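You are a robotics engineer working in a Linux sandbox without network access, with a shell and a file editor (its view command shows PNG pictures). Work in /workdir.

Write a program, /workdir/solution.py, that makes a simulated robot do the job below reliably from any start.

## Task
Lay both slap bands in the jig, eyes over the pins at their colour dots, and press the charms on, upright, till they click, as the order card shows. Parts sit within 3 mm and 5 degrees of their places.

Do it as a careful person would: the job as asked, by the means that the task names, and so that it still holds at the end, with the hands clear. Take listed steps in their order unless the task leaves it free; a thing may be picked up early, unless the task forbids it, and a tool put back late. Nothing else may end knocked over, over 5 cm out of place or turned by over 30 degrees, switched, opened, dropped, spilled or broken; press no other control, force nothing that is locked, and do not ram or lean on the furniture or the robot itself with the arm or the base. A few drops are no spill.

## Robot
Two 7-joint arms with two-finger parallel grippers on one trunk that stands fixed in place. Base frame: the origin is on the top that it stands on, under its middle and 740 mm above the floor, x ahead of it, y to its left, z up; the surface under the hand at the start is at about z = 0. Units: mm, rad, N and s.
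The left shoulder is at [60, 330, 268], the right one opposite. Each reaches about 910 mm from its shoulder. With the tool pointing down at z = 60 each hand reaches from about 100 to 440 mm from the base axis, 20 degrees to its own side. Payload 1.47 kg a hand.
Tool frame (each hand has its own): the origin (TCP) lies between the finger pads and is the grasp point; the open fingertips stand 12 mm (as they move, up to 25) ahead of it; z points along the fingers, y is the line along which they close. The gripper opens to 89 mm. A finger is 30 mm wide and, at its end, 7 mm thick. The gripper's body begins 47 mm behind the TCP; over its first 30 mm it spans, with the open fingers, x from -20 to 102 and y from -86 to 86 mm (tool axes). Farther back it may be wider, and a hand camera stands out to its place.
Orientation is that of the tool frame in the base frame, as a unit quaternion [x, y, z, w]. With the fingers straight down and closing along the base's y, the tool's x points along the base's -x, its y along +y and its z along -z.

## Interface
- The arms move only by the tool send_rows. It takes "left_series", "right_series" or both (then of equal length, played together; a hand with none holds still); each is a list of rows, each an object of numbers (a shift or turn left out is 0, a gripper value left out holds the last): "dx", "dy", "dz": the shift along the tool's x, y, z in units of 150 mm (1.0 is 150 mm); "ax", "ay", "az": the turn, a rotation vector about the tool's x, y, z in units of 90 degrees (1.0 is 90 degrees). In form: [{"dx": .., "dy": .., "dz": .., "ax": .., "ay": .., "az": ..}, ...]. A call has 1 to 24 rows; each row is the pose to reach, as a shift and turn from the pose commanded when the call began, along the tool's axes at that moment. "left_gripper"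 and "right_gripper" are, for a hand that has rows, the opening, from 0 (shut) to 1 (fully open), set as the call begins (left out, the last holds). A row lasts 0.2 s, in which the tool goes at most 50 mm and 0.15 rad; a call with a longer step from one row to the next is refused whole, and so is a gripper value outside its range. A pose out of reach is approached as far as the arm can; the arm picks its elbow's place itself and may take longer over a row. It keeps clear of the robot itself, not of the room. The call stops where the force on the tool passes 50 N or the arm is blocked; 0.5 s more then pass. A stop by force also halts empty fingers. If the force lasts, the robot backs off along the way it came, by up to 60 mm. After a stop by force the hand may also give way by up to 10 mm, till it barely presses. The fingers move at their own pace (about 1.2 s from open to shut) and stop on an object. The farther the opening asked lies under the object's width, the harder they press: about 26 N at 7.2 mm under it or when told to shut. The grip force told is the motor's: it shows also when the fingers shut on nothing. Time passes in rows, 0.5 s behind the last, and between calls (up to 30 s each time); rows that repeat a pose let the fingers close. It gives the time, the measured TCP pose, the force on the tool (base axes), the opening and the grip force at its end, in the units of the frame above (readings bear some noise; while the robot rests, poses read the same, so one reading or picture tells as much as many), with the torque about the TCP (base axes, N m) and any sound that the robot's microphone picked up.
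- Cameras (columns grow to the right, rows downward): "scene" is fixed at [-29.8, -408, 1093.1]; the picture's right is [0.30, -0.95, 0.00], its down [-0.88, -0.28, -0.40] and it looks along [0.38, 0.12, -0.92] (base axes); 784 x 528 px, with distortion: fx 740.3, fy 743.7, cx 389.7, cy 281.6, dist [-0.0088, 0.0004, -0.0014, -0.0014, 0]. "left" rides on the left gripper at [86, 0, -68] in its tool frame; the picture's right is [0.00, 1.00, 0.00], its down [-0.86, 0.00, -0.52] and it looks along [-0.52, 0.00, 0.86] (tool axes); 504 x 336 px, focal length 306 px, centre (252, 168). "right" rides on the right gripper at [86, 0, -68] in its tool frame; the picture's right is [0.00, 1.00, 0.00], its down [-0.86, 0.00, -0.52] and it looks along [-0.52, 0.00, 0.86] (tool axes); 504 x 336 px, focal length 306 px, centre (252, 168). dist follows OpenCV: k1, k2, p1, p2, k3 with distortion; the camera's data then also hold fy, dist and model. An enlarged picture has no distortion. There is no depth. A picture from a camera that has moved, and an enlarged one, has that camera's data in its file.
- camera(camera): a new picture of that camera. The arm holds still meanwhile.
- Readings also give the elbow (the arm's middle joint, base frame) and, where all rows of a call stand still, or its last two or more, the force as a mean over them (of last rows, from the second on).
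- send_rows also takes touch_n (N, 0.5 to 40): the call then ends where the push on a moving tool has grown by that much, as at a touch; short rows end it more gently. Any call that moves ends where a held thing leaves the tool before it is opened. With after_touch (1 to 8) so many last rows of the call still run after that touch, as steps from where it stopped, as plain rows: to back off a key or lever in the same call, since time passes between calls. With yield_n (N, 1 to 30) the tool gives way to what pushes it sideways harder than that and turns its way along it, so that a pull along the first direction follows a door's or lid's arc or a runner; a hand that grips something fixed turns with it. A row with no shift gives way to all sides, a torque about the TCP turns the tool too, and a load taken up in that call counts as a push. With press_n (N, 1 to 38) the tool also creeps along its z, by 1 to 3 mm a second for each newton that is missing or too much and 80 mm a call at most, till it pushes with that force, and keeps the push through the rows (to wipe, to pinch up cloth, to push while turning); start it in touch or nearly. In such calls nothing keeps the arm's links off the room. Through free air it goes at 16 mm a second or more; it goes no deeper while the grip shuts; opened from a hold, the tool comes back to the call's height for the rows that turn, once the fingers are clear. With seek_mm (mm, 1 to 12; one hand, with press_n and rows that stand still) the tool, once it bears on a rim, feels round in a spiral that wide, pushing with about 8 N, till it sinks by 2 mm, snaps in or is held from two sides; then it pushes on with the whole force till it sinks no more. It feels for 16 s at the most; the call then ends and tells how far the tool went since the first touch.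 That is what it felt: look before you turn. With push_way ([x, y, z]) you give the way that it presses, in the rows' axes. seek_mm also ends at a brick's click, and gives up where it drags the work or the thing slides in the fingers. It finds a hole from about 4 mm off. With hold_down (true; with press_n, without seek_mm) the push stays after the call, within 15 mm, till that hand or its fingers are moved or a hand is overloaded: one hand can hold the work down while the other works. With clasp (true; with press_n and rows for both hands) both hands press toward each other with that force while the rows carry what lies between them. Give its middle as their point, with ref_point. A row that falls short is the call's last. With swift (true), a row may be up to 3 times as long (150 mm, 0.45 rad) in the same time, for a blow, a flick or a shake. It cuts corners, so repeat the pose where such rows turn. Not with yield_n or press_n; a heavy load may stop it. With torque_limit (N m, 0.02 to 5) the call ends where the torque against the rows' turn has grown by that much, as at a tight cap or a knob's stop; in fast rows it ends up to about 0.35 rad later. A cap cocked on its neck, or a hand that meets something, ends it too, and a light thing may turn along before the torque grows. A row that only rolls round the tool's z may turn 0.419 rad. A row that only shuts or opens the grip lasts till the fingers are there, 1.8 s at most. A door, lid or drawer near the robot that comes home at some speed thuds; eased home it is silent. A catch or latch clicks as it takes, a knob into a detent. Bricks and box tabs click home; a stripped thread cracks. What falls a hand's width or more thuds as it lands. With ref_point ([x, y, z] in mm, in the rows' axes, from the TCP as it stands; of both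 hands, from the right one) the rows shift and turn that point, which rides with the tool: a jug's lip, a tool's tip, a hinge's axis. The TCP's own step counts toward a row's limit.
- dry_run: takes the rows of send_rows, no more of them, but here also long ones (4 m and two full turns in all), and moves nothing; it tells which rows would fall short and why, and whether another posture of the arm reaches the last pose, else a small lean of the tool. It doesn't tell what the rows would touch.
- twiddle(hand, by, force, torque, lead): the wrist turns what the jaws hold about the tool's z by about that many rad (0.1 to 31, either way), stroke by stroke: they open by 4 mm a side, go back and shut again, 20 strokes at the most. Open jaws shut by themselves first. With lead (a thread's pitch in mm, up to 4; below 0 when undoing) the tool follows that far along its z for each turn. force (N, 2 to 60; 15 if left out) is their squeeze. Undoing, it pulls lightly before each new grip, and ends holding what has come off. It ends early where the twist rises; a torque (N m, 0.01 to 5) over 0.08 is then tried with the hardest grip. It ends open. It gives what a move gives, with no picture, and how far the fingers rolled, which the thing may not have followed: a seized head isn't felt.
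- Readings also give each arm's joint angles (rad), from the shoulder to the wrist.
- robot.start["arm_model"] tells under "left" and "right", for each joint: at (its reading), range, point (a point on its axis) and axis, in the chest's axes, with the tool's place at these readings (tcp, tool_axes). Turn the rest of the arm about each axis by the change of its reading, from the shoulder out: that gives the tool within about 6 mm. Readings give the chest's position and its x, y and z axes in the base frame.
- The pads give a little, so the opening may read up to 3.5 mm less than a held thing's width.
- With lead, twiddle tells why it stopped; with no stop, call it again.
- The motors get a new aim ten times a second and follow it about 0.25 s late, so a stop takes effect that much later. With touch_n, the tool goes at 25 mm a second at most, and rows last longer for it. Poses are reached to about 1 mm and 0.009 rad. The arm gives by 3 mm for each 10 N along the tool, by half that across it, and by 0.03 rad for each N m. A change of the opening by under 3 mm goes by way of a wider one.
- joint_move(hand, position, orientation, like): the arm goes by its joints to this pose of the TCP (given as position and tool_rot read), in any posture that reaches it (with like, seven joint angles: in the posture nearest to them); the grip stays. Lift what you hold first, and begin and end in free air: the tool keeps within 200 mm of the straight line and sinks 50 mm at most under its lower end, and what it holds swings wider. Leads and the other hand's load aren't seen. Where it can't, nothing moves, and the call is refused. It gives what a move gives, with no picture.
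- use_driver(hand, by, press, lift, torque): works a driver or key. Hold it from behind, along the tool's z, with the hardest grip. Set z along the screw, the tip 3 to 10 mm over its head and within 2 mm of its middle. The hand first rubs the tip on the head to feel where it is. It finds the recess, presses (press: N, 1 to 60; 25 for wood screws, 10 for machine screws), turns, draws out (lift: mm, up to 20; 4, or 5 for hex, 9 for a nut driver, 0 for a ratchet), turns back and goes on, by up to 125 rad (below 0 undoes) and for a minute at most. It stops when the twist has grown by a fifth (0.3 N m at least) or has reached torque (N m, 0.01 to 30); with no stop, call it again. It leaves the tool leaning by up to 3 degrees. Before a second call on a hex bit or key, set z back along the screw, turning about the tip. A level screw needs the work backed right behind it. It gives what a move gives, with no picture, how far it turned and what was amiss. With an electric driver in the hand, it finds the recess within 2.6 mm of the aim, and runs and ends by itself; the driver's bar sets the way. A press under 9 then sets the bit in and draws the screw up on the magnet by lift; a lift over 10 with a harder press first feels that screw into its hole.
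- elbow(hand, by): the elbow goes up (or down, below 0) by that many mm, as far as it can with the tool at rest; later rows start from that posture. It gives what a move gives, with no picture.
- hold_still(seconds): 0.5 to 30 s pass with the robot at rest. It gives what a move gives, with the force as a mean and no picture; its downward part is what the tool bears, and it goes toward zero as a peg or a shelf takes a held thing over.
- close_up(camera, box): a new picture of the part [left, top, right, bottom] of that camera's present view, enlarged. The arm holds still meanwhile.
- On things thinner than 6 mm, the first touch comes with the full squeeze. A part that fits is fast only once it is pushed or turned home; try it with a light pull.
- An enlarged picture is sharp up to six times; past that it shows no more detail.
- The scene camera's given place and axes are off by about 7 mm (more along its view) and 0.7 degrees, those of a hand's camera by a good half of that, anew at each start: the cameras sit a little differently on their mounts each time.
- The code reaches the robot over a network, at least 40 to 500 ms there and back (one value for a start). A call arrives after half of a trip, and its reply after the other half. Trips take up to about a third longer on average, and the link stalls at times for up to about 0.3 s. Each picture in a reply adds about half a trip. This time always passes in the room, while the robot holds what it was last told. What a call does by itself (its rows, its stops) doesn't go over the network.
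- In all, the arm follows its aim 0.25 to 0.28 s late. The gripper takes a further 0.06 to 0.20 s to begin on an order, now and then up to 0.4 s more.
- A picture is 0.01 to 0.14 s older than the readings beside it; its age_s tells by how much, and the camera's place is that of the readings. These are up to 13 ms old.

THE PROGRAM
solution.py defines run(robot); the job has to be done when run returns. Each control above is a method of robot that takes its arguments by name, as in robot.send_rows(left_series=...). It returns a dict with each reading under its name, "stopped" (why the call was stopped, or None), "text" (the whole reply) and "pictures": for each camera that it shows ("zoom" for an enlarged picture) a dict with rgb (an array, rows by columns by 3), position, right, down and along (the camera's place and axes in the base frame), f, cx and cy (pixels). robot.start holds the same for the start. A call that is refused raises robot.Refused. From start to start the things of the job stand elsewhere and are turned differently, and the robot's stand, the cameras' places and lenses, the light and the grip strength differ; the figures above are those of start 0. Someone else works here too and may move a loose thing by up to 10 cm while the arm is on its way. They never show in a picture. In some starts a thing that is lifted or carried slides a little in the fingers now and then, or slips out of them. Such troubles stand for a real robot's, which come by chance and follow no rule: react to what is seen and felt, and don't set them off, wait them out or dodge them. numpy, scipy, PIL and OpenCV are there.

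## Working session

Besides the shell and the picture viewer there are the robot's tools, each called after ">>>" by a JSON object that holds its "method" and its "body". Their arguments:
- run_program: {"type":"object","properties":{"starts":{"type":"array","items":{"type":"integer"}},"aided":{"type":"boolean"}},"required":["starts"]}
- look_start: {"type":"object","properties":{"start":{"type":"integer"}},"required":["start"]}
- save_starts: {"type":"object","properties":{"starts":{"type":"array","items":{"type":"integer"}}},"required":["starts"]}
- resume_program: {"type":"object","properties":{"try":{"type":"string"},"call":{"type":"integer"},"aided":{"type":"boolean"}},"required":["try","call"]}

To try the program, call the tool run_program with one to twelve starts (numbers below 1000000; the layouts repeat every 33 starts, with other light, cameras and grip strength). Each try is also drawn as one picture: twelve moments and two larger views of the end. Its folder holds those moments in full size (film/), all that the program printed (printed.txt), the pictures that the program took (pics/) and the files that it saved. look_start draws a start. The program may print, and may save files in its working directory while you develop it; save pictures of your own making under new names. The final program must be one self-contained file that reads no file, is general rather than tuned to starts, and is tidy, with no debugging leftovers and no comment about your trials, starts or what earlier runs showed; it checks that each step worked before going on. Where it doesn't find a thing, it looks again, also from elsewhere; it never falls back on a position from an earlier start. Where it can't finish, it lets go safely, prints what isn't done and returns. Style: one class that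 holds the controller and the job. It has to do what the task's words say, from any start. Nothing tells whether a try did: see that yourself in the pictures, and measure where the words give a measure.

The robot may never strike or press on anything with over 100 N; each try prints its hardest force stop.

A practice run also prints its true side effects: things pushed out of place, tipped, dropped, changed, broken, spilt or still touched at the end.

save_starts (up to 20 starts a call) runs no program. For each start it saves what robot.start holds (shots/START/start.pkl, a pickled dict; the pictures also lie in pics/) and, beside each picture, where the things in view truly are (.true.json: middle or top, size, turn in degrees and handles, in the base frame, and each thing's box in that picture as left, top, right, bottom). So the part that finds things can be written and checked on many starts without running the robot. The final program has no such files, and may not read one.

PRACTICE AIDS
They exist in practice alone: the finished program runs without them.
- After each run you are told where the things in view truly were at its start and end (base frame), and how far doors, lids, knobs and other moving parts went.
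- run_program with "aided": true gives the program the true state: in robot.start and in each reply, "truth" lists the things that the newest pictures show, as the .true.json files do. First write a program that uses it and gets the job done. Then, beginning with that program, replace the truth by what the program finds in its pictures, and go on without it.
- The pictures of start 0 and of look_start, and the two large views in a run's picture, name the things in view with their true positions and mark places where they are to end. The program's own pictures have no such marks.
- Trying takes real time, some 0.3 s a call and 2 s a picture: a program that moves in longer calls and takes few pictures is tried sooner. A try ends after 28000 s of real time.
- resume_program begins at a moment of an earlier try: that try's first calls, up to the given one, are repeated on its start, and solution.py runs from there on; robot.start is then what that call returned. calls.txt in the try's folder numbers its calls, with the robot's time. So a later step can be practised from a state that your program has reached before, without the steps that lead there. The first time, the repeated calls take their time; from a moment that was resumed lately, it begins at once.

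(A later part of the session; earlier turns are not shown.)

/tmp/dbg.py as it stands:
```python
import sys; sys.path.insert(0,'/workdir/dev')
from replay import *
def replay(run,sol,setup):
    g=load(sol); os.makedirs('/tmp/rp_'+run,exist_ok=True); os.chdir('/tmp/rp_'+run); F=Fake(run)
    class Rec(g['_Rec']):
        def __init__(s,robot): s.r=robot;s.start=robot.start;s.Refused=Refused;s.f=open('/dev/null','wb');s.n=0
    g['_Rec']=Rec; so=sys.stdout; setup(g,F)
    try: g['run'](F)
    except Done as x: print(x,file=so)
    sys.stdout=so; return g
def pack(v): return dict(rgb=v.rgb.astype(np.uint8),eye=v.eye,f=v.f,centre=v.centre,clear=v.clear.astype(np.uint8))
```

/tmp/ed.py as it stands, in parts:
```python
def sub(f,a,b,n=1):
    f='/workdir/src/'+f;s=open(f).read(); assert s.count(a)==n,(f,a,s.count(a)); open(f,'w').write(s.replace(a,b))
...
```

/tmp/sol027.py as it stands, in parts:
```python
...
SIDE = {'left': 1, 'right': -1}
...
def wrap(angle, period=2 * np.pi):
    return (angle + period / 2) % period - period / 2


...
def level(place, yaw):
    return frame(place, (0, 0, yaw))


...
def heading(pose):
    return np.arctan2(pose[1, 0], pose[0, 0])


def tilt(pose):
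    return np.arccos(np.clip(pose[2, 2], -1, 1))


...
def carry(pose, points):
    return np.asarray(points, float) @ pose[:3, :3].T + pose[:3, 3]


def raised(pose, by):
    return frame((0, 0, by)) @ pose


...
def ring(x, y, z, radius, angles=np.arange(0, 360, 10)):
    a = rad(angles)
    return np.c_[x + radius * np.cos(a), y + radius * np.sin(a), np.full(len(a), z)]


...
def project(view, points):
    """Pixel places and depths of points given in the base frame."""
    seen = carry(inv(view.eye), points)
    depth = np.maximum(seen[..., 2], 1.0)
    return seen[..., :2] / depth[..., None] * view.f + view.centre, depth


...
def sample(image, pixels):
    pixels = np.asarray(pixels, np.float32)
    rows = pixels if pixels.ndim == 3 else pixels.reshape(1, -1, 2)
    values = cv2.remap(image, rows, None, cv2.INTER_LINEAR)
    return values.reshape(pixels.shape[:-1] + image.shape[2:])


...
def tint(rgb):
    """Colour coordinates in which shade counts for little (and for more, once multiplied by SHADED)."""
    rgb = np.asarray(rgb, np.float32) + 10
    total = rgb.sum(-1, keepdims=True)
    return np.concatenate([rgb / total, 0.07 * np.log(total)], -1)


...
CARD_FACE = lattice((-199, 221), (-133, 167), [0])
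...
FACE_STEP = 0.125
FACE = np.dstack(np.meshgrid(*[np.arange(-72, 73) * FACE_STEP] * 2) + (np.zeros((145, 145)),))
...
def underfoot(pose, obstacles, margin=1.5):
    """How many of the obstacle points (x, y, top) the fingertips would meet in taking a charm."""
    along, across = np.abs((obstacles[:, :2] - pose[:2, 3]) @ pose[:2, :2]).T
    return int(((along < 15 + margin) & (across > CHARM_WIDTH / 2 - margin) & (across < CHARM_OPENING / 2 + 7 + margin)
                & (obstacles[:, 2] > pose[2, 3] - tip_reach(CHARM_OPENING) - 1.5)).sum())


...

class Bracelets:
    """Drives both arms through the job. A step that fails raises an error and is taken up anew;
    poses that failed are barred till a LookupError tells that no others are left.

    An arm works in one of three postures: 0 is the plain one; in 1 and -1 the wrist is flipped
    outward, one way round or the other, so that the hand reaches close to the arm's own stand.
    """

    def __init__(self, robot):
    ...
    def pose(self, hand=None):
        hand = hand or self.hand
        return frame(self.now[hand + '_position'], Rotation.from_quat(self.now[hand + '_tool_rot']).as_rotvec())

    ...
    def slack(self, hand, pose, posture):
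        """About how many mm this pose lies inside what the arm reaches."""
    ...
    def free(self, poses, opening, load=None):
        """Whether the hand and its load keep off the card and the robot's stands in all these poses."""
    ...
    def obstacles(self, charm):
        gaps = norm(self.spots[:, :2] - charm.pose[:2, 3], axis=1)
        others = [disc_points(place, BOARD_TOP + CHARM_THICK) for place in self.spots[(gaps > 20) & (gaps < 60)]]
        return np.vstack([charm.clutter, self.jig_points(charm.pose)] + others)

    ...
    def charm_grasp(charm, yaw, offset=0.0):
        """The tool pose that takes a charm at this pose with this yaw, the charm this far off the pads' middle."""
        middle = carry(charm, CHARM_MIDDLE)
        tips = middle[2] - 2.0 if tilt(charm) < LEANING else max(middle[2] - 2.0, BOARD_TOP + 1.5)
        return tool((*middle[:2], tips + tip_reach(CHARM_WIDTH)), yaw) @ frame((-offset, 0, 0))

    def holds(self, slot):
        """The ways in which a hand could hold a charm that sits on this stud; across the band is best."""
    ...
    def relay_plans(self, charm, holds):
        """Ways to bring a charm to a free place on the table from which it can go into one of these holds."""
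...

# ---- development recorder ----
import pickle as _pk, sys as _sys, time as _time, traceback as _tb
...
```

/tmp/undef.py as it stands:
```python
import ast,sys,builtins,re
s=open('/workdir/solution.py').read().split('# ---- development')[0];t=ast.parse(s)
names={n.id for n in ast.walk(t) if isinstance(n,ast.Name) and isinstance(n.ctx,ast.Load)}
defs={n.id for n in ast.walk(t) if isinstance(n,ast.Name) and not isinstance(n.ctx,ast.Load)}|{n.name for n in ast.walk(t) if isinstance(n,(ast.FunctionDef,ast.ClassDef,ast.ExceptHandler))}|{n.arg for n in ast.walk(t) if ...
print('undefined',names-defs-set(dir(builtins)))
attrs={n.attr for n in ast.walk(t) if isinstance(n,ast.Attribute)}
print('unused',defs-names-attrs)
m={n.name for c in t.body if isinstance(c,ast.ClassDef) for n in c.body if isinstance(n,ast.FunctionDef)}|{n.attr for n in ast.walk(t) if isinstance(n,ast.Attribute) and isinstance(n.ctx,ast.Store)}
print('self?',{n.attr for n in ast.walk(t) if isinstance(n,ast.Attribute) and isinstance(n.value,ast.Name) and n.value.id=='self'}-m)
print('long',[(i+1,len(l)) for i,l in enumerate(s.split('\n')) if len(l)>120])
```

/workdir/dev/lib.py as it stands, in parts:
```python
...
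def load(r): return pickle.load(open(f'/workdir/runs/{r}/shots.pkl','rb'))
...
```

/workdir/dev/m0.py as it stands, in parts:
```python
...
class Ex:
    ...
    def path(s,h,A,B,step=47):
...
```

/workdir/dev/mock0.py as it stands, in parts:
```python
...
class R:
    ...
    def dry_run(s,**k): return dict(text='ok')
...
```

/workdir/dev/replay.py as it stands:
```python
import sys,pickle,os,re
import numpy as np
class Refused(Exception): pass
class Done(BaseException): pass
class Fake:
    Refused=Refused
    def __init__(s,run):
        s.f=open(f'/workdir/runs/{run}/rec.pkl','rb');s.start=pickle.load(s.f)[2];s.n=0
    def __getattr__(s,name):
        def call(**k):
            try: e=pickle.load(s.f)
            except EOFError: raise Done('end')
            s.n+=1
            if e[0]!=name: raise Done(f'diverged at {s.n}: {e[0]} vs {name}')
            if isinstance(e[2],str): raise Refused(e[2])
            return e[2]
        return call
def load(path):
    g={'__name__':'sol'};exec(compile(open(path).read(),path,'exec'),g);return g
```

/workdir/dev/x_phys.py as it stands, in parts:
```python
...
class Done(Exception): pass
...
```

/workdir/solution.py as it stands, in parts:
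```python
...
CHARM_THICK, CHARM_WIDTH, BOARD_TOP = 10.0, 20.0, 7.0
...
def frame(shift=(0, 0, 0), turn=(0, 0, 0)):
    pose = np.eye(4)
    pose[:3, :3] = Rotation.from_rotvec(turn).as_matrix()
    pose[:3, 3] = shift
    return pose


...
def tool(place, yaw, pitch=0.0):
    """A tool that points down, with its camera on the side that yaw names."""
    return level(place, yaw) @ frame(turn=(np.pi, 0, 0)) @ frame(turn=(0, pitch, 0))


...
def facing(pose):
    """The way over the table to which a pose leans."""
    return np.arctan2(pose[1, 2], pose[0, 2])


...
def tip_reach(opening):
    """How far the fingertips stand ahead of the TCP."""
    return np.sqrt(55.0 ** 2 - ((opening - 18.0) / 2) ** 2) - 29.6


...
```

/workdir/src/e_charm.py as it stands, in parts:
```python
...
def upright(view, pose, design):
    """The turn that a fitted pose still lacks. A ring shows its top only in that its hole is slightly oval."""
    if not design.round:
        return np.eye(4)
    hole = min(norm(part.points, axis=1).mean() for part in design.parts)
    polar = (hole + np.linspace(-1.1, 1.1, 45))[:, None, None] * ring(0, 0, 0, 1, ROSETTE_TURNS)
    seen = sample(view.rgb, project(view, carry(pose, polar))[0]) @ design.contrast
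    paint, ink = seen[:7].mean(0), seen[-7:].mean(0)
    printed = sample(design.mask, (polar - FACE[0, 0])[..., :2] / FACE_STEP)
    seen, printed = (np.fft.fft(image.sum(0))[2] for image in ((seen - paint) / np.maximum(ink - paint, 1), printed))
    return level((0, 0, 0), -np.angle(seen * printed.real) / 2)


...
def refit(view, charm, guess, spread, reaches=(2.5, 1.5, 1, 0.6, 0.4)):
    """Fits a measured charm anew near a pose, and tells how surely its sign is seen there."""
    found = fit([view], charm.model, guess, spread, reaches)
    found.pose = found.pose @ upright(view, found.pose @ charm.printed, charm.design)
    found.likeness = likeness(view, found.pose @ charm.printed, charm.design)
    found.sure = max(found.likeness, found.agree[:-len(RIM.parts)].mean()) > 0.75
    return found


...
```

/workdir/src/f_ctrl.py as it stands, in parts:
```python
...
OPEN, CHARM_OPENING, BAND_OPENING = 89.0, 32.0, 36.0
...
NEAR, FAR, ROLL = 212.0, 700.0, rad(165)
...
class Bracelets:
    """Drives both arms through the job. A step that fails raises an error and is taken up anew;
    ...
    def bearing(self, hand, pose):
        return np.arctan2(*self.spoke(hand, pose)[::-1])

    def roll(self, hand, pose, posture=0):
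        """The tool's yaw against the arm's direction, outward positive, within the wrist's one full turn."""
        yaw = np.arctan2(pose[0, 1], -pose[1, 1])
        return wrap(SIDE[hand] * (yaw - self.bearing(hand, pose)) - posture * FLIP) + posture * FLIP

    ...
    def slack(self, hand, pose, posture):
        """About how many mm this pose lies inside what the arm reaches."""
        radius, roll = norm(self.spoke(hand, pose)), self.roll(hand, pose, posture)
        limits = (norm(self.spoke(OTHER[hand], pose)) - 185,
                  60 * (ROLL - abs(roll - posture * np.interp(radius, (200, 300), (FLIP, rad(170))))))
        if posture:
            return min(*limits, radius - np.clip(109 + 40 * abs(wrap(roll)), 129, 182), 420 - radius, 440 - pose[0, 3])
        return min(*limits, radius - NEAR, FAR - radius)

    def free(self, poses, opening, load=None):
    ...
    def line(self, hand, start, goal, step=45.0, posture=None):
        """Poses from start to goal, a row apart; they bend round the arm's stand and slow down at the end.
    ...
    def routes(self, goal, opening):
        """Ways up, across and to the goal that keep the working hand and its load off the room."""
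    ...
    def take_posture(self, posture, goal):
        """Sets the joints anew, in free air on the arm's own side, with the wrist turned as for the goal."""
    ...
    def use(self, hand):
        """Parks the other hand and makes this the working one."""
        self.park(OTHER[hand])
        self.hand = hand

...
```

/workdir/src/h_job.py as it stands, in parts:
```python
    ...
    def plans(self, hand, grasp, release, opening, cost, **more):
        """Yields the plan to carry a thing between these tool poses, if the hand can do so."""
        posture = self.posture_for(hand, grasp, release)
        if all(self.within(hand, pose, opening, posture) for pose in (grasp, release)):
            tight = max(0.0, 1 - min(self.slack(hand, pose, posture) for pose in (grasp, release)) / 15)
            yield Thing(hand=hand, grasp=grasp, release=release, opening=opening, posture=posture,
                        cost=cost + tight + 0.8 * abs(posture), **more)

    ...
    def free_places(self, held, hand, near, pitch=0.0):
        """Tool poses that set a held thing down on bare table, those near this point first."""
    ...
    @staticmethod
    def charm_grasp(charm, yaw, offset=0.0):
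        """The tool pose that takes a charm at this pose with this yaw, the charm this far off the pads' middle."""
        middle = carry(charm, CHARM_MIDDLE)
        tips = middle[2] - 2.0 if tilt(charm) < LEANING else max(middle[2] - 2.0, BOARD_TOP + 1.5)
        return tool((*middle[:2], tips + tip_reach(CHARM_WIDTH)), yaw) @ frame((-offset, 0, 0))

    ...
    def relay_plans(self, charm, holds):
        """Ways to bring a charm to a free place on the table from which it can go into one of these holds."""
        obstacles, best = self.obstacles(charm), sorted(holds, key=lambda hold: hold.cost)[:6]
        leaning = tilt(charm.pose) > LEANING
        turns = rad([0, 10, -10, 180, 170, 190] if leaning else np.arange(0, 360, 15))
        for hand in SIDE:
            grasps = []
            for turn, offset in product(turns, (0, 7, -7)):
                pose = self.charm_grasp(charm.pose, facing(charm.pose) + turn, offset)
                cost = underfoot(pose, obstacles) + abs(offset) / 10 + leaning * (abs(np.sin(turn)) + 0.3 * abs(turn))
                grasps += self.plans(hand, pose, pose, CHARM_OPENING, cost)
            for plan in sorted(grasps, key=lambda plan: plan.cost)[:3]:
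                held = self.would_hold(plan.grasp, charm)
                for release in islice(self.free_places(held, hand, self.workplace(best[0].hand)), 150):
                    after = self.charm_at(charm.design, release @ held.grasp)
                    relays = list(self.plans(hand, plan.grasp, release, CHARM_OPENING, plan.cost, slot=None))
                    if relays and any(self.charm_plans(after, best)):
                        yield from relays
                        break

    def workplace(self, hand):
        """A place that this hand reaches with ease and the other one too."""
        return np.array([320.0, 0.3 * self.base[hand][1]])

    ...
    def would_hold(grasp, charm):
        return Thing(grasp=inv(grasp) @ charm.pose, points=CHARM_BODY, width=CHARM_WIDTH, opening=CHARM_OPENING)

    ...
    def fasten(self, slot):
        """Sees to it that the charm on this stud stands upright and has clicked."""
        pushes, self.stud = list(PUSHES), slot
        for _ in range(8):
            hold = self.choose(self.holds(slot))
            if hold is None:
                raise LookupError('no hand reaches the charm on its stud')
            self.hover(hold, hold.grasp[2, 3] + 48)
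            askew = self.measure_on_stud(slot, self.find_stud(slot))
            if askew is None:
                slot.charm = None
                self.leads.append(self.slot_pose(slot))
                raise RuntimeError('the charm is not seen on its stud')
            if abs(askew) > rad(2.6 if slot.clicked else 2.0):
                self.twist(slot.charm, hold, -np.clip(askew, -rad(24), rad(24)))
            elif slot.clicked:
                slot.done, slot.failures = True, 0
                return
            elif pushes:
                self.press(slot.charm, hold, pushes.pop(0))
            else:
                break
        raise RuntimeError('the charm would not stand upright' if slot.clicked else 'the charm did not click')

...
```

```bash
cd /tmp; cat > m11.py <<'E'
import sys,pickle
from dbg import *
def setup(g,F):
    B=g['Bracelets'];old=B.plan_charm
    def pc(self,charm,slots):
        try: return old(self,charm,slots)
        except LookupError:
            r=self.robot;self.robot=None;v=self.views;self.views=[]
            g['S']=(self,charm,slots);raise Done('got')
    B.plan_charm=pc
g=replay('027_start143','/tmp/sol027.py',setup)
self,charm,slots=g['S'];globals().update({k:v for k,v in g.items() if not k.startswith('__')})
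print(charm.pose[:3,3],np.degrees(heading(charm.pose)),np.degrees(tilt(charm.pose)),len(charm.clutter))
print('card',carry(self.card,CARD_FACE).round(),self.card.round(2))
print('holds',[(h.hand,round(np.degrees(heading(h.release))),round(h.cost,1)) for s in slots for h in self.holds(s)])
ob=self.obstacles(charm)
for hand in SIDE:
    print(hand,[(t,round(self.slack(hand,p,0)),int(self.free([raised(p,b) for b in(0,35,70)],32)),underfoot(p,ob)) for t in range(0,360,15) for p in [self.charm_grasp(charm.pose,rad(t))]])
print(len(list(self.relay_plans(charm,[h for s in slots for h in self.holds(s)]))))
E
python3 m11.py
```

```text
got
[576.90789757  69.31673832  10.        ] 153.1880375574624 0.3157400052073606 0
card [[ 489.    1.   10.]
 [ 644.   21.  265.]
 [ 548. -415.    7.]
 [ 703. -395.  263.]] [[ 1.4000e-01  5.2000e-01 -8.4000e-01  5.8568e+02]
 [-9.9000e-01  7.0000e-02 -1.2000e-01 -1.8715e+02]
 [-1.0000e-02  8.5000e-01  5.2000e-01  1.2190e+02]
 [ 0.0000e+00  0.0000e+00  0.0000e+00  1.0000e+00]]
holds [('left', -90, np.float64(0.0)), ('right', -90, np.float64(0.0)), ('left', -90, np.float64(0.8)), ('right', -90, np.float64(0.8)), ('left', -90, np.float64(0.8)), ('right', -90, np.float64(0.8)), ('left', -75, np.float64(0.2)), ('right', -75, np.float64(0.2)), ('left', 75, np.float64(0.2)), ('right', 75, np.float64(0.2)), ('left', 90, np.float64(0.1)), ('right', 90, np.float64(0.0)), ('left', 90, np.float64(0.9)), ('right', 90, np.float64(0.8)), ('left', 90, np.float64(0.9)), ('right', 90, np.float64(0.8)), ('right', 105, np.float64(0.2)), ('left', -105, np.float64(0.2)), ('right', -105, np.float64(0.2))]
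left [(0, 121, 0, 0), (15, 121, 0, 0), (30, 113, 0, 0), (45, 98, 0, 0), (60, 82, 0, 0), (75, 66, 0, 0), (90, 51, 0, 0), (105, 35, 0, 0), (120, 19, 0, 0), (135, 3, 0, 0), (150, -12, 0, 0), (165, -3, 0, 0), (180, 12, 0, 0), (195, 28, 0, 0), (210, 44, 0, 0), (225, 59, 0, 0), (240, 75, 0, 0), (255, 91, 0, 0), (270, 107, 0, 0), (285, 121, 0, 0), (300, 121, 0, 0), (315, 121, 0, 0), (330, 121, 0, 0), (345, 121, 0, 0)]
right [(0, 47, 0, 0), (15, 47, 0, 0), (30, 47, 0, 0), (45, 47, 0, 0), (60, 47, 0, 0), (75, 47, 0, 0), (90, 47, 0, 0), (105, 47, 0, 0), (120, 47, 0, 0), (135, 47, 0, 0), (150, 47, 0, 0), (165, 39, 0, 0), (180, 24, 0, 0), (195, 8, 0, 0), (210, -8, 0, 0), (225, -8, 0, 0), (240, 8, 0, 0), (255, 23, 0, 0), (270, 39, 0, 0), (285, 47, 0, 0), (300, 47, 0, 0), (315, 47, 0, 0), (330, 47, 0, 0), (345, 47, 0, 0)]
0
```

```bash
cd /workdir; grep -n "slot12\|charm 8 \|Setback" runs/027_start145/log.txt | cut -c1-170 | head -30; n=$(grep -n "plan_charm.*slot12" runs/027_start145/log.txt | tail -1 | cut -d: -f1); sed -n "$((n-2)),$((n+34))p" runs/027_start145/log.txt | cut -c1-170
```

```text
281:   charm 8 349.0 -24.0 14.6 y144.17 t0.0 s0.986 k1.058 [0.11 0.04]
425:   charm 8 348.6 -26.9 17.2 y143.52 t0.0 s0.976 k1.054 [0.14 0.04]
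434:   plan_charm d8 left p-1 cost1.6 slot12 323.4 114.9 28.4 y-75.37 t0.0 > 224.7 319.0 51.4 y-5.24 t0.0 cpu0.0
439:   charm 8 324.4 115.7 8.5 y105.43 t0.0 s0.987 k1.061 [0.16 0.04]
440:   plan_charm d8 left p-1 cost1.6 slot12 324.6 114.9 28.4 y-74.57 t0.0 > 224.7 319.0 51.4 y-5.24 t0.0 cpu0.0
464:   measure_on_stud slot12 d8 askew-2.22 off[ 0.4 -0.4] clickedTrue cpu0.2
494:Setback: the thing slipped out of the fingers
503:   charm 8 223.2 319.7 30.5 y169.44 t0.0 s0.986 k1.056 [ 0.11 -0.04]
858:Setback: the thing slipped out of the fingers
1112:   measure_on_stud slot12 d8 askew-3.12 off[0.5 0.4] clickedTrue cpu0.2
#364 pic bring_charm/measure_charm left [170, 97, 338, 209]
   charm 8 324.4 115.7 8.5 y105.43 t0.0 s0.987 k1.061 [0.16 0.04]
   plan_charm d8 left p-1 cost1.6 slot12 324.6 114.9 28.4 y-74.57 t0.0 > 224.7 319.0 51.4 y-5.24 t0.0 cpu0.0
#365 t459.2 bring_charm/take L3 [323.5, 115.9, 41.6] F[1.2, -1.3, 0.7] w32.1 {'gripper': 0.36} 
#366 t461.0 bring_charm/take L6 [324.3, 114.3, 28.5] F[-0.4, -0.4, 0.4] w32.1 {'touch_n': 5.0} 
#367 t462.8 take/grip L1 [324.3, 114.3, 28.5] F[0.2, 1.3, -0.7] w20.1 {'gripper': 0.13} 
#369 t466.1 seat_charm/travel L13 [224.9, 319.4, 98.9] F[0.6, -0.4, 0.9] w20.1  
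#370 pic seat_charm/measure_held left [189, 195, 315, 279]
   refit 224.2 320.7 80.4 y-179.92 t0.3 d[ 0.4 -1.2  0. ] s1.00 like0.95 [1.0, 1.0, 1.0, 1.0]
#371 pic seat_charm/find_stud left [0, 0, 504, 336]
   fit find_stud BAND 288.3 313.4 23.0 y174.92 t0.0 d[ 0.2 -0.3  0. ] s0.96 [1.0, 0.0, 0.0, 0.0, 0.5, 1.0, 1.0, 1.0, 0.0]
#372 t468.0 bring_charm/seat_charm L4 [225.2, 317.5, 59.7] F[0.1, 1.4, 0.4] w20.1  
#373 t470.4 bring_charm/seat_charm L9 [225.1, 317.8, 51.7] F[-0.7, 0.1, 1.3] w20.1 {'touch_n': 4.0} ['heard: snap']
#374 t471.6 let_go/grip L1 [224.9, 318.1, 50.4] F[-0.5, 0.7, -0.1] w32.1 {'gripper': 0.36} 
#375 t473.1 seat_charm/let_go L4 [225.0, 318.0, 70.8] F[-0.7, 0.3, 0.7] w32.1  
#377 t474.2 hover/travel L2 [224.3, 318.7, 98.9] F[0.3, 0.9, 0.1] w32.1 {'gripper': 0.36} 
#378 pic fasten/find_stud left [0, 0, 504, 336]
   fit find_stud BAND 288.7 313.0 23.1 y174.84 t0.1 d[-0.4  0.2  0.1] s1.00 [1.0, 0.0, 0.0, 0.0, 1.0, 1.0, 1.0, 0.0, 0.0]
#379 pic fasten/measure_on_stud left [190, 131, 316, 215]
   refit 224.5 319.3 33.7 y173.12 t0.5 d[ 0.6 -0.5  0.5] s0.99 like0.98 [1.0, 1.0, 1.0, 1.0]
   refit 224.5 319.3 33.7 y173.01 t0.5 d[ 0.5 -0.6  0.5] s0.99 like0.98 [1.0, 1.0, 1.0, 1.0]
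   refit 224.5 319.3 33.7 y173.24 t0.6 d[ 0.7 -0.4  0.5] s0.99 like0.98 [1.0, 1.0, 1.0, 1.0]
   refit 224.4 319.3 33.7 y172.80 t0.5 d[ 0.4 -0.7  0.5] s0.99 like0.98 [1.0, 1.0, 1.0, 0.9]
   refit 224.5 319.3 33.6 y173.42 t0.6 d[ 0.8 -0.2  0.5] s0.99 like0.98 [1.0, 1.0, 1.0, 0.9]
   refit 224.4 319.3 33.6 y172.46 t0.4 d[ 0.2 -0.8  0.5] s0.99 like0.98 [1.0, 1.0, 1.0, 1.0]
   refit 224.4 319.3 33.6 y173.29 t0.6 d[ 0.8 -0.   0.4] s0.99 like0.98 [1.0, 1.0, 1.0, 0.9]
   measure_on_stud slot12 d8 askew-2.22 off[ 0.4 -0.4] clickedTrue cpu0.2
   plan_charm d3 left p0 cost0.0 RELAY 453.1 464.3 28.4 y-41.86 t0.0 > 324.0 114.0 28.5 y-39.29 t0.0 cpu0.1
#381 t477.0 travel/take_posture L7 [297.7, 495.5, 221.2] F[0.1, -0.2, 0.6] w32.1  
#382 t482.1 JOINT hover/travel/take_posture left like[-0.6, -0.3, -0.0, 2.4, 0.0, 0.9, -1.1] got[-0.6, -0.6, -0.0, 2.6, -0.0, 1.2, -1.0] 
#384 t484.1 hover/travel L6 [454.5, 463.7, 97.4] F[-0.5, -0.7, 0.2] w32.1 {'gripper': 0.36} 
#385 pic bring_charm/measure_charm left [169, 101, 337, 213]
   charm 3 453.6 464.8 9.4 y116.61 t0.0 s0.989 k0.993 [ 0.2  -0.11]
   plan_charm d3 left p0 cost0.0 RELAY 453.8 464.5 28.4 y0.00 t0.0 > 324.0 114.0 28.3 y-39.29 t0.0 cpu0.1
#387 t486.7 hover/travel L7 [453.0, 465.0, 102.0] F[-0.4, 0.4, -0.7] w32.1 {'gripper': 0.36} 
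#388 pic bring_charm/measure_charm left [169, 94, 337, 206]
   charm 3 453.2 464.9 9.7 y116.54 t0.0 s0.985 k0.991 [ 0.16 -0.07]
```

```bash
cd /tmp; cat show.py; grep -n "slot12 d8" -B9 /workdir/runs/027_start145/log.txt | grep " pic "; cat o4.py | head -60
```

```text
import sys; sys.path.insert(0,'/workdir/dev')
from lib import *
def show(items,cols=3,out='/workdir/v/a.png'):
    ims=[]
    for run,ns in items:
        R=rec(run,set(ns))
        for n in ns:
            im=bgr(R,n); im=cv2.resize(im,(504,336),interpolation=cv2.INTER_AREA); cv2.putText(im,f'{run[-2:]} #{n}',(4,16),0,0.55,(0,0,255),2); ims.append(im)
    while len(ims)%cols: ims.append(np.zeros_like(ims[0]))
    cv2.imwrite(out,np.vstack([np.hstack(ims[i:i+cols]) for i in range(0,len(ims),cols)]))
if __name__=='__main__':
    show([(a.split(':')[0],[int(x) for x in a.split(':')[1].split(',')]) for a in sys.argv[1:]])
456-#379 pic fasten/measure_on_stud left [190, 131, 316, 215]
1104-#796 pic check_band/measure_on_stud left [97, 91, 223, 175]
exec(open('/workdir/dev/lib.py').read())
D=pickle.load(open('/tmp/designs17.pkl','rb'))
O=[o for o in pickle.load(open('/tmp/os.pkl','rb')) if 'measure' in o['who']]
def var(view,pose,design,mode):
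    radii=np.arange(1.5,6.2,0.05)
    polar = radii[:, None, None] * ring(0, 0, 0, 1, ROSETTE_TURNS)
    seen = sample(view.rgb, project(view, carry(pose, polar))[0]) @ design.contrast
    printed = sample(design.mask, (polar - FACE[0, 0])[..., :2] / FACE_STEP)
    pr=ndimage.gaussian_filter1d(printed.mean(1),6)
    ink,ground_=pr>0.99,pr<0.01
    if mode==0: x=(seen-seen[ground_].mean(0))/(seen[ink].mean(0)-seen[ground_].mean(0));z=np.fft.fft(x.sum(0))[2]
    if mode==1: z=np.fft.fft(seen.sum(0))[2]
    if mode==2:
        m=radii<radii[ink].mean();x=(seen-seen[ground_&m].mean(0))/(seen[ink].mean(0)-seen[ground_&m].mean(0));z=np.fft.fft(x[m].sum(0))[2]
    if mode==3:
        m=radii<radii[ink].mean();z=np.fft.fft(seen[m].sum(0))[2]
    if mode==4:
        m=radii<radii[ink].mean();z=0
        for k in (m,~m):
            x=(seen-seen[ground_&k].mean(0))/(seen[ink].mean(0)-seen[ground_&k].mean(0));z=z+np.fft.fft(x[k].sum(0))[2]/radii[k].mean()
    return -np.angle(z*np.fft.fft(printed.sum(0))[2].real)/2
rows=[]
for o in O:
    des=D.get(o['s'],D[42])[12]
    v=make_view(o['pic'],o['seat'])
    P=fit_charm(v,des,o['P'],(9,9,9,.2,.2,60)).pose
    rows.append([np.degrees(wrap(heading(P)+var(v,P,des,m)-rad(o['yaw']),np.pi)) for m in range(5)])
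rows=np.array(rows);print(rows.T,np.sqrt((rows**2).mean(0)))
```

```bash
cd /tmp; cat > o5.py <<'E'
import sys,pickle
from dbg import *
run=sys.argv[1]
O=[]
def setup(g,F):
    old=g['upright']
    def up(view,pose,design):
        r=old(view,pose,design)
        if design.round:
            O.append(dict(run=run,n=F.n,who=g['_who'](4),view=pack(view),pose=pose@r,jig=g['_job'].jig.copy(),design=design))
        return r
    g['upright']=up
so=sys.stdout
replay(run,'/tmp/sol%s.py'%run[:3],setup); sys.stdout=so
last={}
for o in O: last[o['n']]=o
pickle.dump(list(last.values()),open(f'/tmp/O_{run}.pkl','wb'));print(run,len(last))
E
export OMP_NUM_THREADS=1; ls /workdir/runs | grep "^02[567]_" | grep -v start105 | timeout 560 xargs -P2 -n1 python3 o5.py 2>&1 | grep "^02"
```

```text
025_start24 10
025_start27 5
025_start30 8
025_start31 7
025_start32 5
025_start51 7
025_start56 8
026_start100 7
026_start102 7
026_start103 11
026_start104 5
026_start106 7
026_start112 10
026_start113 6
026_start118 7
026_start120 6
026_start121 6
026_start99 5
027_start137 7
027_start138 6
027_start140 9
027_start141 7
027_start143 6
027_start145 7
027_start147 6
027_start149 6
027_start152 10
027_start155 7
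027_start158 5
```

```bash
cd /tmp; export OMP_NUM_THREADS=1; python3 o5.py 027_start161 | tail -1; cat > o6.py <<'E'
import sys,pickle,glob,cv2,numpy as np
sys.path.insert(0,'/workdir/dev')
exec(open('/tmp/sol027.py').read().split('# ---- development recorder')[0])
def unpack(v):
    rgb=v['rgb'].astype(np.float32)
    return Thing(rgb=rgb,tint=tint(cv2.GaussianBlur(rgb,(0,0),.6)),eye=v['eye'],f=v['f'],centre=v['centre'],clear=v['clear'].astype(np.float32))
if __name__=='__main__':
    O=pickle.load(open('/tmp/O_027_start145.pkl','rb'))
    ims=[]
    G=np.dstack(np.meshgrid(np.arange(-12,12,.075),-np.arange(-12,12,.075))+(np.zeros((320,320)),))
    for o in O:
        v=unpack(o['view']);im=sample(v.rgb,project(v,carry(o['pose'],G))[0]).astype(np.uint8)[...,::-1].copy()
        cv2.putText(im,f"{o['n']} {o['who'].split('/')[-3][:14]} {np.degrees(heading(o['pose'])):.1f}",(3,14),0,.5,(0,0,255),1);ims.append(im)
    m=sample(O[0]['design'].mask,(G-FACE[0,0])[...,:2]/FACE_STEP);ims.append(np.dstack([m*255]*3).astype(np.uint8))
    while len(ims)%4: ims.append(ims[0]*0)
    cv2.imwrite('/workdir/v/a.png',np.vstack([np.hstack(ims[i:i+4]) for i in range(0,len(ims),4)]))
E
python3 o6.py
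```

```text
027_start161 5
```

View /workdir/v/a.png

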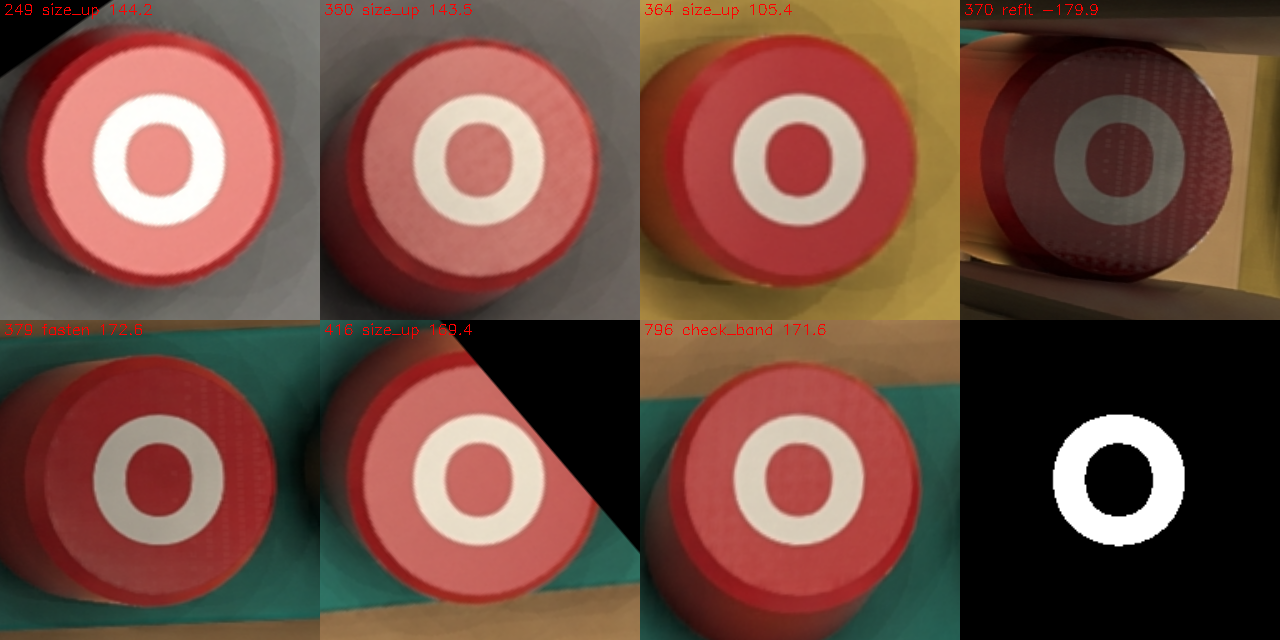

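```bash
cd /tmp; cat > o7.py <<'E'
from o6 import *
np.set_printoptions(suppress=True,linewidth=170,precision=3)
T={137:(-43,90),138:(-81,-2),140:(172,180),141:(-35,88),143:(148,-91),145:(145,170),147:(134,18),149:(-86,1),152:(-90,-12),155:(19,91),158:(-6,18),161:(-46,-1)}
def harm(v,pose,design,r0,w=1.1):
    polar=(r0+np.linspace(-w,w,45))[:,None,None]*ring(0,0,0,1,np.arange(0,360,1.5))
    seen=sample(v.rgb,project(v,carry(pose,polar))[0])@design.contrast
    a,b=seen[:7].mean(0),seen[-7:].mean(0)
    r=((seen-a)/(b-a)).sum(0)*(-2*w/44)
    return np.fft.fft(r)[:13]*2/len(r)
if __name__=='__main__':
  for s in T:
    O=pickle.load(open(f'/tmp/O_027_start{s}.pkl','rb'));out=[]
    for o in O:
        v=unpack(o['view']);d=norm(v.eye[:3,3]-o['pose'][:3,3]);h=np.degrees(heading(o['pose']))
        on=abs(o['pose'][2,3]-32)<3.5 and 'size_up' not in o['who']
        ref=T[s][1] if o['pose'][2,3]>26 else T[s][0]
        az=np.degrees(wrap(np.arctan2(*(v.eye[:2,3]-o['pose'][:2,3])[::-1])-heading(o['pose']),np.pi))
        out.append(f"{o['who'].split('/')[-3][:6] if 'held' not in o['who'] else 'held'}:{wrap(h-ref,180):.1f}({v.f/d:.1f}px,az{az:.0f})")
    print(s,' '.join(out))
  H=[]
  for p in glob.glob('/tmp/O_02*.pkl'):
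    for o in pickle.load(open(p,'rb')):
        if 'on_stud' in o['who']:
            v=unpack(o['view']);H.append([harm(v,o['pose'],o['design'],r) for r in(2.65,4.9)])
  H=np.array(H);print(len(H))
  for k in(0,1):
    print('mean',H[:,k,2::2].real.mean(0),'sd re',H[:,k,2::2].real.std(0),'mean im',H[:,k,2::2].imag.mean(0),'sd im',H[:,k,2::2].imag.std(0))
E
python3 o7.py
```

```text
137 size_u:48.9(4.2px,az-1) size_u:88.5(3.8px,az66) size_u:2.8(5.4px,az6) held:-6.1(9.6px,az9) fasten:5.5(7.5px,az-2) fasten:1.4(7.5px,az2) check_:1.9(5.4px,az55)
138 size_u:-81.3(4.0px,az-52) size_u:4.6(5.5px,az77) size_u:-58.4(5.6px,az-5) held:2.6(10.2px,az-0) fasten:0.0(7.9px,az1) check_:1.8(5.6px,az55)
140 size_u:-7.7(4.2px,az48) size_u:-7.8(4.2px,az48) size_u:-7.5(4.2px,az48) size_u:-0.9(5.5px,az-67) size_u:0.1(5.4px,az-2) held:5.2(9.5px,az-6) fasten:-3.9(7.4px,az4) fasten:1.1(7.4px,az-2) check_:1.7(5.4px,az54)
141 size_u:57.9(4.5px,az-40) size_u:1.5(5.6px,az-9) size_u:61.1(5.2px,az-15) size_u:4.7(5.7px,az-2) held:4.0(10.3px,az-4) fasten:0.7(7.9px,az0) check_:1.7(5.6px,az53)
143 size_u:58.4(4.1px,az29) size_u:1.2(5.4px,az4) held:4.6(10.0px,az-0) fasten:-3.1(7.4px,az4) fasten:0.7(7.4px,az0) check_:0.6(5.6px,az57)
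145 size_u:-25.8(4.2px,az-19) size_u:-1.5(5.5px,az38) size_u:-39.6(5.2px,az-1) held:10.1(9.5px,az-6) fasten:2.6(7.4px,az1) size_u:-0.6(5.1px,az-38) check_:1.6(5.4px,az58)
147 size_u:-62.4(4.1px,az9) size_u:2.6(5.4px,az43) size_u:-65.3(5.2px,az3) held:7.7(9.3px,az-9) fasten:-0.2(7.3px,az-1) check_:1.9(5.5px,az51)
149 size_u:-86.1(4.1px,az-45) size_u:0.7(5.4px,az19) held:3.3(10.0px,az-5) fasten:-3.6(7.7px,az1) fasten:-0.3(7.7px,az-3) check_:1.2(5.4px,az52)
152 size_u:-78.6(4.3px,az-53) size_u:-78.6(4.3px,az-53) size_u:-1.4(5.4px,az-2) size_u:-79.1(5.3px,az-37) size_u:-0.2(5.4px,az-3) held:-4.7(9.6px,az2) fasten:2.7(7.5px,az-4) fasten:1.2(7.5px,az-3) check_:1.5(5.5px,az52) check_:-0.2(5.6px,az55)
155 size_u:-71.4(4.4px,az-20) size_u:-0.8(5.7px,az-26) size_u:0.0(5.6px,az-1) held:-10.0(10.1px,az9) fasten:6.4(7.5px,az-8) fasten:-0.4(7.3px,az-1) check_:1.4(5.6px,az52)
158 size_u:-24.0(4.2px,az65) size_u:-0.4(5.4px,az-27) held:-2.8(10.0px,az1) fasten:0.4(7.7px,az-2) check_:1.4(5.6px,az52)
161 size_u:-45.0(4.3px,az55) size_u:0.2(5.4px,az1) held:0.8(9.5px,az1) fasten:1.8(7.4px,az-1) check_:1.4(5.4px,az55)
78
mean [-0.126 -0.033  0.004 -0.003  0.    -0.001] sd re [0.006 0.004 0.003 0.003 0.002 0.002] mean im [-0.    -0.002  0.001 -0.     0.     0.   ] sd im [0.    0.003 0.003 0.002 0.002 0.003]
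mean [ 0.004 -0.021 -0.001 -0.002 -0.001 -0.001] sd re [0.007 0.003 0.002 0.002 0.002 0.002] mean im [-0.002 -0.001  0.001  0.     0.     0.   ] sd im [0.005 0.003 0.002 0.002 0.002 0.002]
```

```bash
cd /tmp; cat > o8.py <<'E'
from o7 import *
rows=[];names=[]
for s in T:
    O=pickle.load(open(f'/tmp/O_027_start{s}.pkl','rb'))
    lastf=max(i for i,o in enumerate(O) if 'fasten' in o['who'])
    firstt=min(i for i,o in enumerate(O) if 'measure_charm' in o['who'])
    for i,o in enumerate(O):
        if i==firstt: ref,kind=T[s][0],'table'
        elif i==lastf: ref,kind=T[s][1],'fasten'
        elif 'check_band' in o['who']: ref,kind=T[s][1],'check'
        else: continue
        v=unpack(o['view']);P=o['pose'].copy()
        if kind!='table': P=level(P[:3,3],rad(ref))
        else: P=P@level((0,0,0),wrap(rad(ref)-heading(P),np.pi))
        a,b=harm(v,P,o['design'],2.65),harm(v,P,o['design'],4.9)
        c=a[2]-b[2]*2.65/4.9
        e=lambda z,k:np.degrees(-np.angle(-z)/k)
        rows.append([e(a[2],2),e(c,2),e(a[4],4),e(b[4],4),b[2].real*1e3,b[2].imag*1e3]);names.append(kind)
rows=np.array(rows);names=np.array(names)
for k in('table','fasten','check'):
    R=rows[names==k];print(k);print(R.T.round(1));print(' mean',R.mean(0).round(2),'sd',R.std(0).round(2))
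    for w in([.5,0,.35,.15],[0,.5,.35,.15],[.25,.25,.35,.15],[0,0,.7,.3],[.72,0,.2,.08],[0,.72,.2,.08]):
        x=R[:,:4]@w;print('   ',w,x.mean().round(2),x.std().round(2),np.abs(x).max().round(1))
d=O[0]['design']
for r0 in(2.65,4.9):
    polar=(r0+np.linspace(-1.1,1.1,45))[:,None,None]*ring(0,0,0,1,np.arange(0,360,1.5))
    pr=sample(d.mask,(polar-FACE[0,0])[...,:2]/FACE_STEP).sum(0)*.05;print(np.fft.fft(pr)[[2,4]]*2/240)
E
python3 o8.py
```

```text
table
[[  2.8   4.7  -0.8   1.4   1.2  -1.5   2.3   0.5  -1.4  -0.8  -0.4   0.2]
 [  2.1   4.8  -0.7   1.1   0.9  -0.    2.5   1.9  -1.2  -1.9  -1.1  -0. ]
 [ -0.6   7.3  -0.4   1.1  -1.6   5.5   4.3  -0.8  -1.7   0.5   0.6  -0.6]
 [ -0.1   1.9  -0.8   2.4  -2.2   5.4  -2.6  -2.4  -0.7   2.7  -0.2  -1.4]
 [  2.6   7.8   6.2   7.9   4.4   0.8  -1.7  12.6   8.9   0.3   4.6  18.7]
 [  5.5  -2.   -1.    1.9   2.5 -12.3  -1.6 -12.1  -1.5   9.7   6.1   2.1]]
 mean [ 0.68  0.7   1.13  0.17  6.09 -0.23] sd [1.8  1.83 2.81 2.34 5.43 6.34]
    [0.5, 0, 0.35, 0.15] 0.76 1.71 5.2
    [0, 0.5, 0.35, 0.15] 0.77 1.79 5.2
    [0.25, 0.25, 0.35, 0.15] 0.77 1.74 5.2
    [0, 0, 0.7, 0.3] 0.84 2.41 5.6
    [0.72, 0, 0.2, 0.08] 0.73 1.64 5.0
    [0, 0.72, 0.2, 0.08] 0.74 1.72 5.0
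fasten
[[ 1.6 -0.2  0.7  0.5  0.5  2.2  0.4 -0.3  1.  -0.6  0.3  1.5]
 [ 1.4  0.2  0.6  0.9  0.6  2.7  1.3 -0.2  0.6 -0.3  0.4  0.5]
 [ 0.7 -3.2 -1.8  0.4 -0.1  0.5  3.4  0.   1.6 -0.5 -0.5  0.4]
 [-2.4 -0.4  1.3 -0.6 -1.8 -2.   1.4  1.  -0.2 -0.5 -1.3 -4.3]
 [ 3.7  5.7  2.2  4.5 15.8 11.1  3.8 15.4 12.  16.3  2.6  4.2]
 [ 0.8 -3.6  0.8 -3.1 -1.6 -4.6 -8.5 -0.8  2.9 -2.3 -0.6  7.8]]
 mean [ 0.63  0.74  0.07 -0.81  8.1  -1.07] sd [0.79 0.76 1.56 1.59 5.33 3.9 ]
    [0.5, 0, 0.35, 0.15] 0.22 0.74 1.6
    [0, 0.5, 0.35, 0.15] 0.27 0.79 2.1
    [0.25, 0.25, 0.35, 0.15] 0.24 0.76 1.8
    [0, 0, 0.7, 0.3] -0.19 1.2 2.8
    [0.72, 0, 0.2, 0.08] 0.4 0.68 1.5
    [0, 0.72, 0.2, 0.08] 0.48 0.72 1.8
check
[[  1.8   1.9   2.    1.8   0.7   1.3   1.9   1.1   1.6  -0.2   1.3   1.3   1.4]
 [  3.1   2.1   1.9   2.5   1.9   2.    2.    1.9   2.4  -0.    2.    1.7   3.7]
 [  1.    0.9  -1.1   1.1   0.1   0.2   0.7   0.6  -0.9  -2.   -0.4   2.1  -0.4]
 [  0.   -2.2  -1.7  -0.2   1.6  -0.6   1.5  -1.3  -0.5  -1.4  -0.7  -0.7   1.2]
 [ -3.4  -4.7   4.4   1.6   9.2  -3.4   1.9  -3.4  -2.    2.3   1.6  -3.3 -10. ]
 [-10.3  -1.7   0.5  -5.9  -9.9  -5.9  -0.8  -6.2  -6.4  -2.   -5.5  -3.3 -18.4]]
 mean [ 1.38  2.08  0.15 -0.38 -0.71 -5.84] sd [0.58 0.81 1.05 1.16 4.67 4.78]
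    [0.5, 0, 0.35, 0.15] 0.69 0.61 1.4
    [0, 0.5, 0.35, 0.15] 1.03 0.71 1.9
    [0.25, 0.25, 0.35, 0.15] 0.86 0.65 1.6
    [0, 0, 0.7, 0.3] -0.01 0.85 1.8
    [0.72, 0, 0.2, 0.08] 0.99 0.56 1.6
    [0, 0.72, 0.2, 0.08] 1.5 0.73 2.7
[0.097+0.001j 0.032+0.004j]
[ 0.009-0.005j -0.026+0.004j]
```

```bash
cd /workdir; cp -r src src_v8; cd /tmp; cat > e21.py <<'E'
from ed import *
sub('e_charm.py','''    seen, printed = (np.fft.fft(image.sum(0))[2] for image in ((seen - paint) / np.maximum(ink - paint, 1), printed))
    return level((0, 0, 0), -np.angle(seen * printed.real) / 2)
''','''    orders, seen = np.array([2, 4]), (seen - paint) / np.maximum(ink - paint, 1)
    seen, printed = np.fft.fft(seen.sum(0))[orders], np.fft.fft(printed.sum(0))[orders].real
    rough = -np.angle(seen[0] * printed[0]) / 2
    rests = -np.angle(seen * printed * np.exp(1j * orders * rough)) / orders
    return level((0, 0, 0), rough + np.average(rests, weights=(orders * printed) ** 2 + 1e-9))
''')
sub('e_charm.py','in that its hole is slightly oval."""','in that its hole is not quite round."""')
sub('e_charm.py','''    found.pose = found.pose @ upright(view, found.pose @ charm.printed, charm.design)
''','')
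sub('h_job.py',"rad(2.6 if slot.clicked else 2.0)","rad(2.6 if slot.clicked and not slot.design.round else 2.0)")
sub('h_job.py','''    def charm_grasp(charm, yaw, offset=0.0):''','''    def charm_grasp(charm, yaw, offset=0.0, pitch=0.0):''')
sub('h_job.py','''        return tool((*middle[:2], tips + tip_reach(CHARM_WIDTH)), yaw) @ frame((-offset, 0, 0))''',
'''        return tool((*middle[:2], tips + 8 * abs(pitch)), yaw, pitch) @ frame((-offset, 0, -tip_reach(CHARM_WIDTH)))''')
sub('h_job.py','''            for turn, offset in product(turns, (0, 7, -7)):
                pose = self.charm_grasp(charm.pose, facing(charm.pose) + turn, offset)
                cost = underfoot(pose, obstacles) + abs(offset) / 10 + leaning * (abs(np.sin(turn)) + 0.3 * abs(turn))
                grasps += self.plans(hand, pose, pose, CHARM_OPENING, cost)
            for plan in sorted(grasps, key=lambda plan: plan.cost)[:3]:
                held = self.would_hold(plan.grasp, charm)
                for release in islice(self.free_places(held, hand, self.workplace(best[0].hand)), 150):
''','''            for turn, (offset, pitch) in product(turns, ((0, 0), (7, 0), (-7, 0), (0, 0.26), (0, -0.26))):
                pose = self.charm_grasp(charm.pose, facing(charm.pose) + turn, offset, pitch)
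                cost = abs(offset) / 10 + 20 * abs(pitch) + leaning * (abs(np.sin(turn)) + 0.3 * abs(turn))
                grasps += self.plans(hand, pose, pose, CHARM_OPENING, cost + underfoot(pose, obstacles), pitch=pitch)
            for plan in sorted(grasps, key=lambda plan: plan.cost)[:3]:
                held = self.would_hold(plan.grasp, charm)
                for release in islice(self.free_places(held, hand, self.workplace(best[0].hand), plan.pitch), 150):
''')
sub('f_ctrl.py','''        if posture:
            return min(*limits, radius - np.clip(109 + 40 * abs(wrap(roll)), 129, 182), 420 - radius, 440 - pose[0, 3])
        return min(*limits, radius - NEAR, FAR - radius)
''','''        if not posture:
            return min(*limits, radius - NEAR, FAR - radius)
        swing = np.interp(radius, (130, 260, 420), (1.3, 0.87, 0.52)) + posture * SIDE[hand] * self.bearing(hand, pose)
        return min(*limits, 100 * swing, radius - np.clip(109 + 40 * abs(wrap(roll)), 129, 182), 420 - radius,
                   440 - pose[0, 3])
''')
E
python3 e21.py; cd /workdir; dev/build.sh; python3 /tmp/undef.py; cat > /tmp/probe_tail.py <<'E'

def run(robot):
    import pickle,re,time
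    job=Bracelets(robot);rng=np.random.default_rng(int(robot.start['right_position'][0]*10)%1000);R=[];t0=time.time()
    hand=['left','right'][int(abs(robot.start['left_position'][0]*10))%2]
    job.use(hand)
    for posture in (1,-1,0):
        P=[]
        while len(P)<(330 if posture else 330):
            p=tool((rng.uniform(90,640),rng.uniform(-800,800),rng.choice([28,28,51])),rng.uniform(-np.pi,np.pi))
            if job.slack(hand,p,posture)>0 and job.free([p],32) and (posture or job.slack(hand,p,0)<45 or rng.random()<.2): P.append(p)
        P.sort(key=lambda p:job.roll(hand,p,posture));last=-99
        for p in P:
            if job.roll(hand,p,posture)-last>0.5:
                last=job.roll(hand,p,posture)
                job.take_posture(posture,p)
            goal=raised(p,100-p[2,3]);further=job.line(hand,goal,p);txt='noroute'
            for poses in islice(job.routes(goal,32),2):
                poses=poses+further;few=poses[::-1][::len(poses)//24+1][::-1]
                try: txt=robot.dry_run(**{hand+'_series':job.rows(job.aim[hand],few)})['text']
                except robot.Refused as x: txt='short refused '+str(x)
                if 'short' not in txt: break
            R.append((hand,posture,job.posture[hand],p,txt,len(few)))
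    pickle.dump(R,open('probe.pkl','wb'));print(hand,len(R),sum('short' in r[4] for r in R),time.time()-t0)
E
cat src/[a-h]_*.py /tmp/probe_tail.py > solution.py
```

```text
2005 solution.py
undefined set()
unused {None, '__init__', '_'}
self? set()
long []
```

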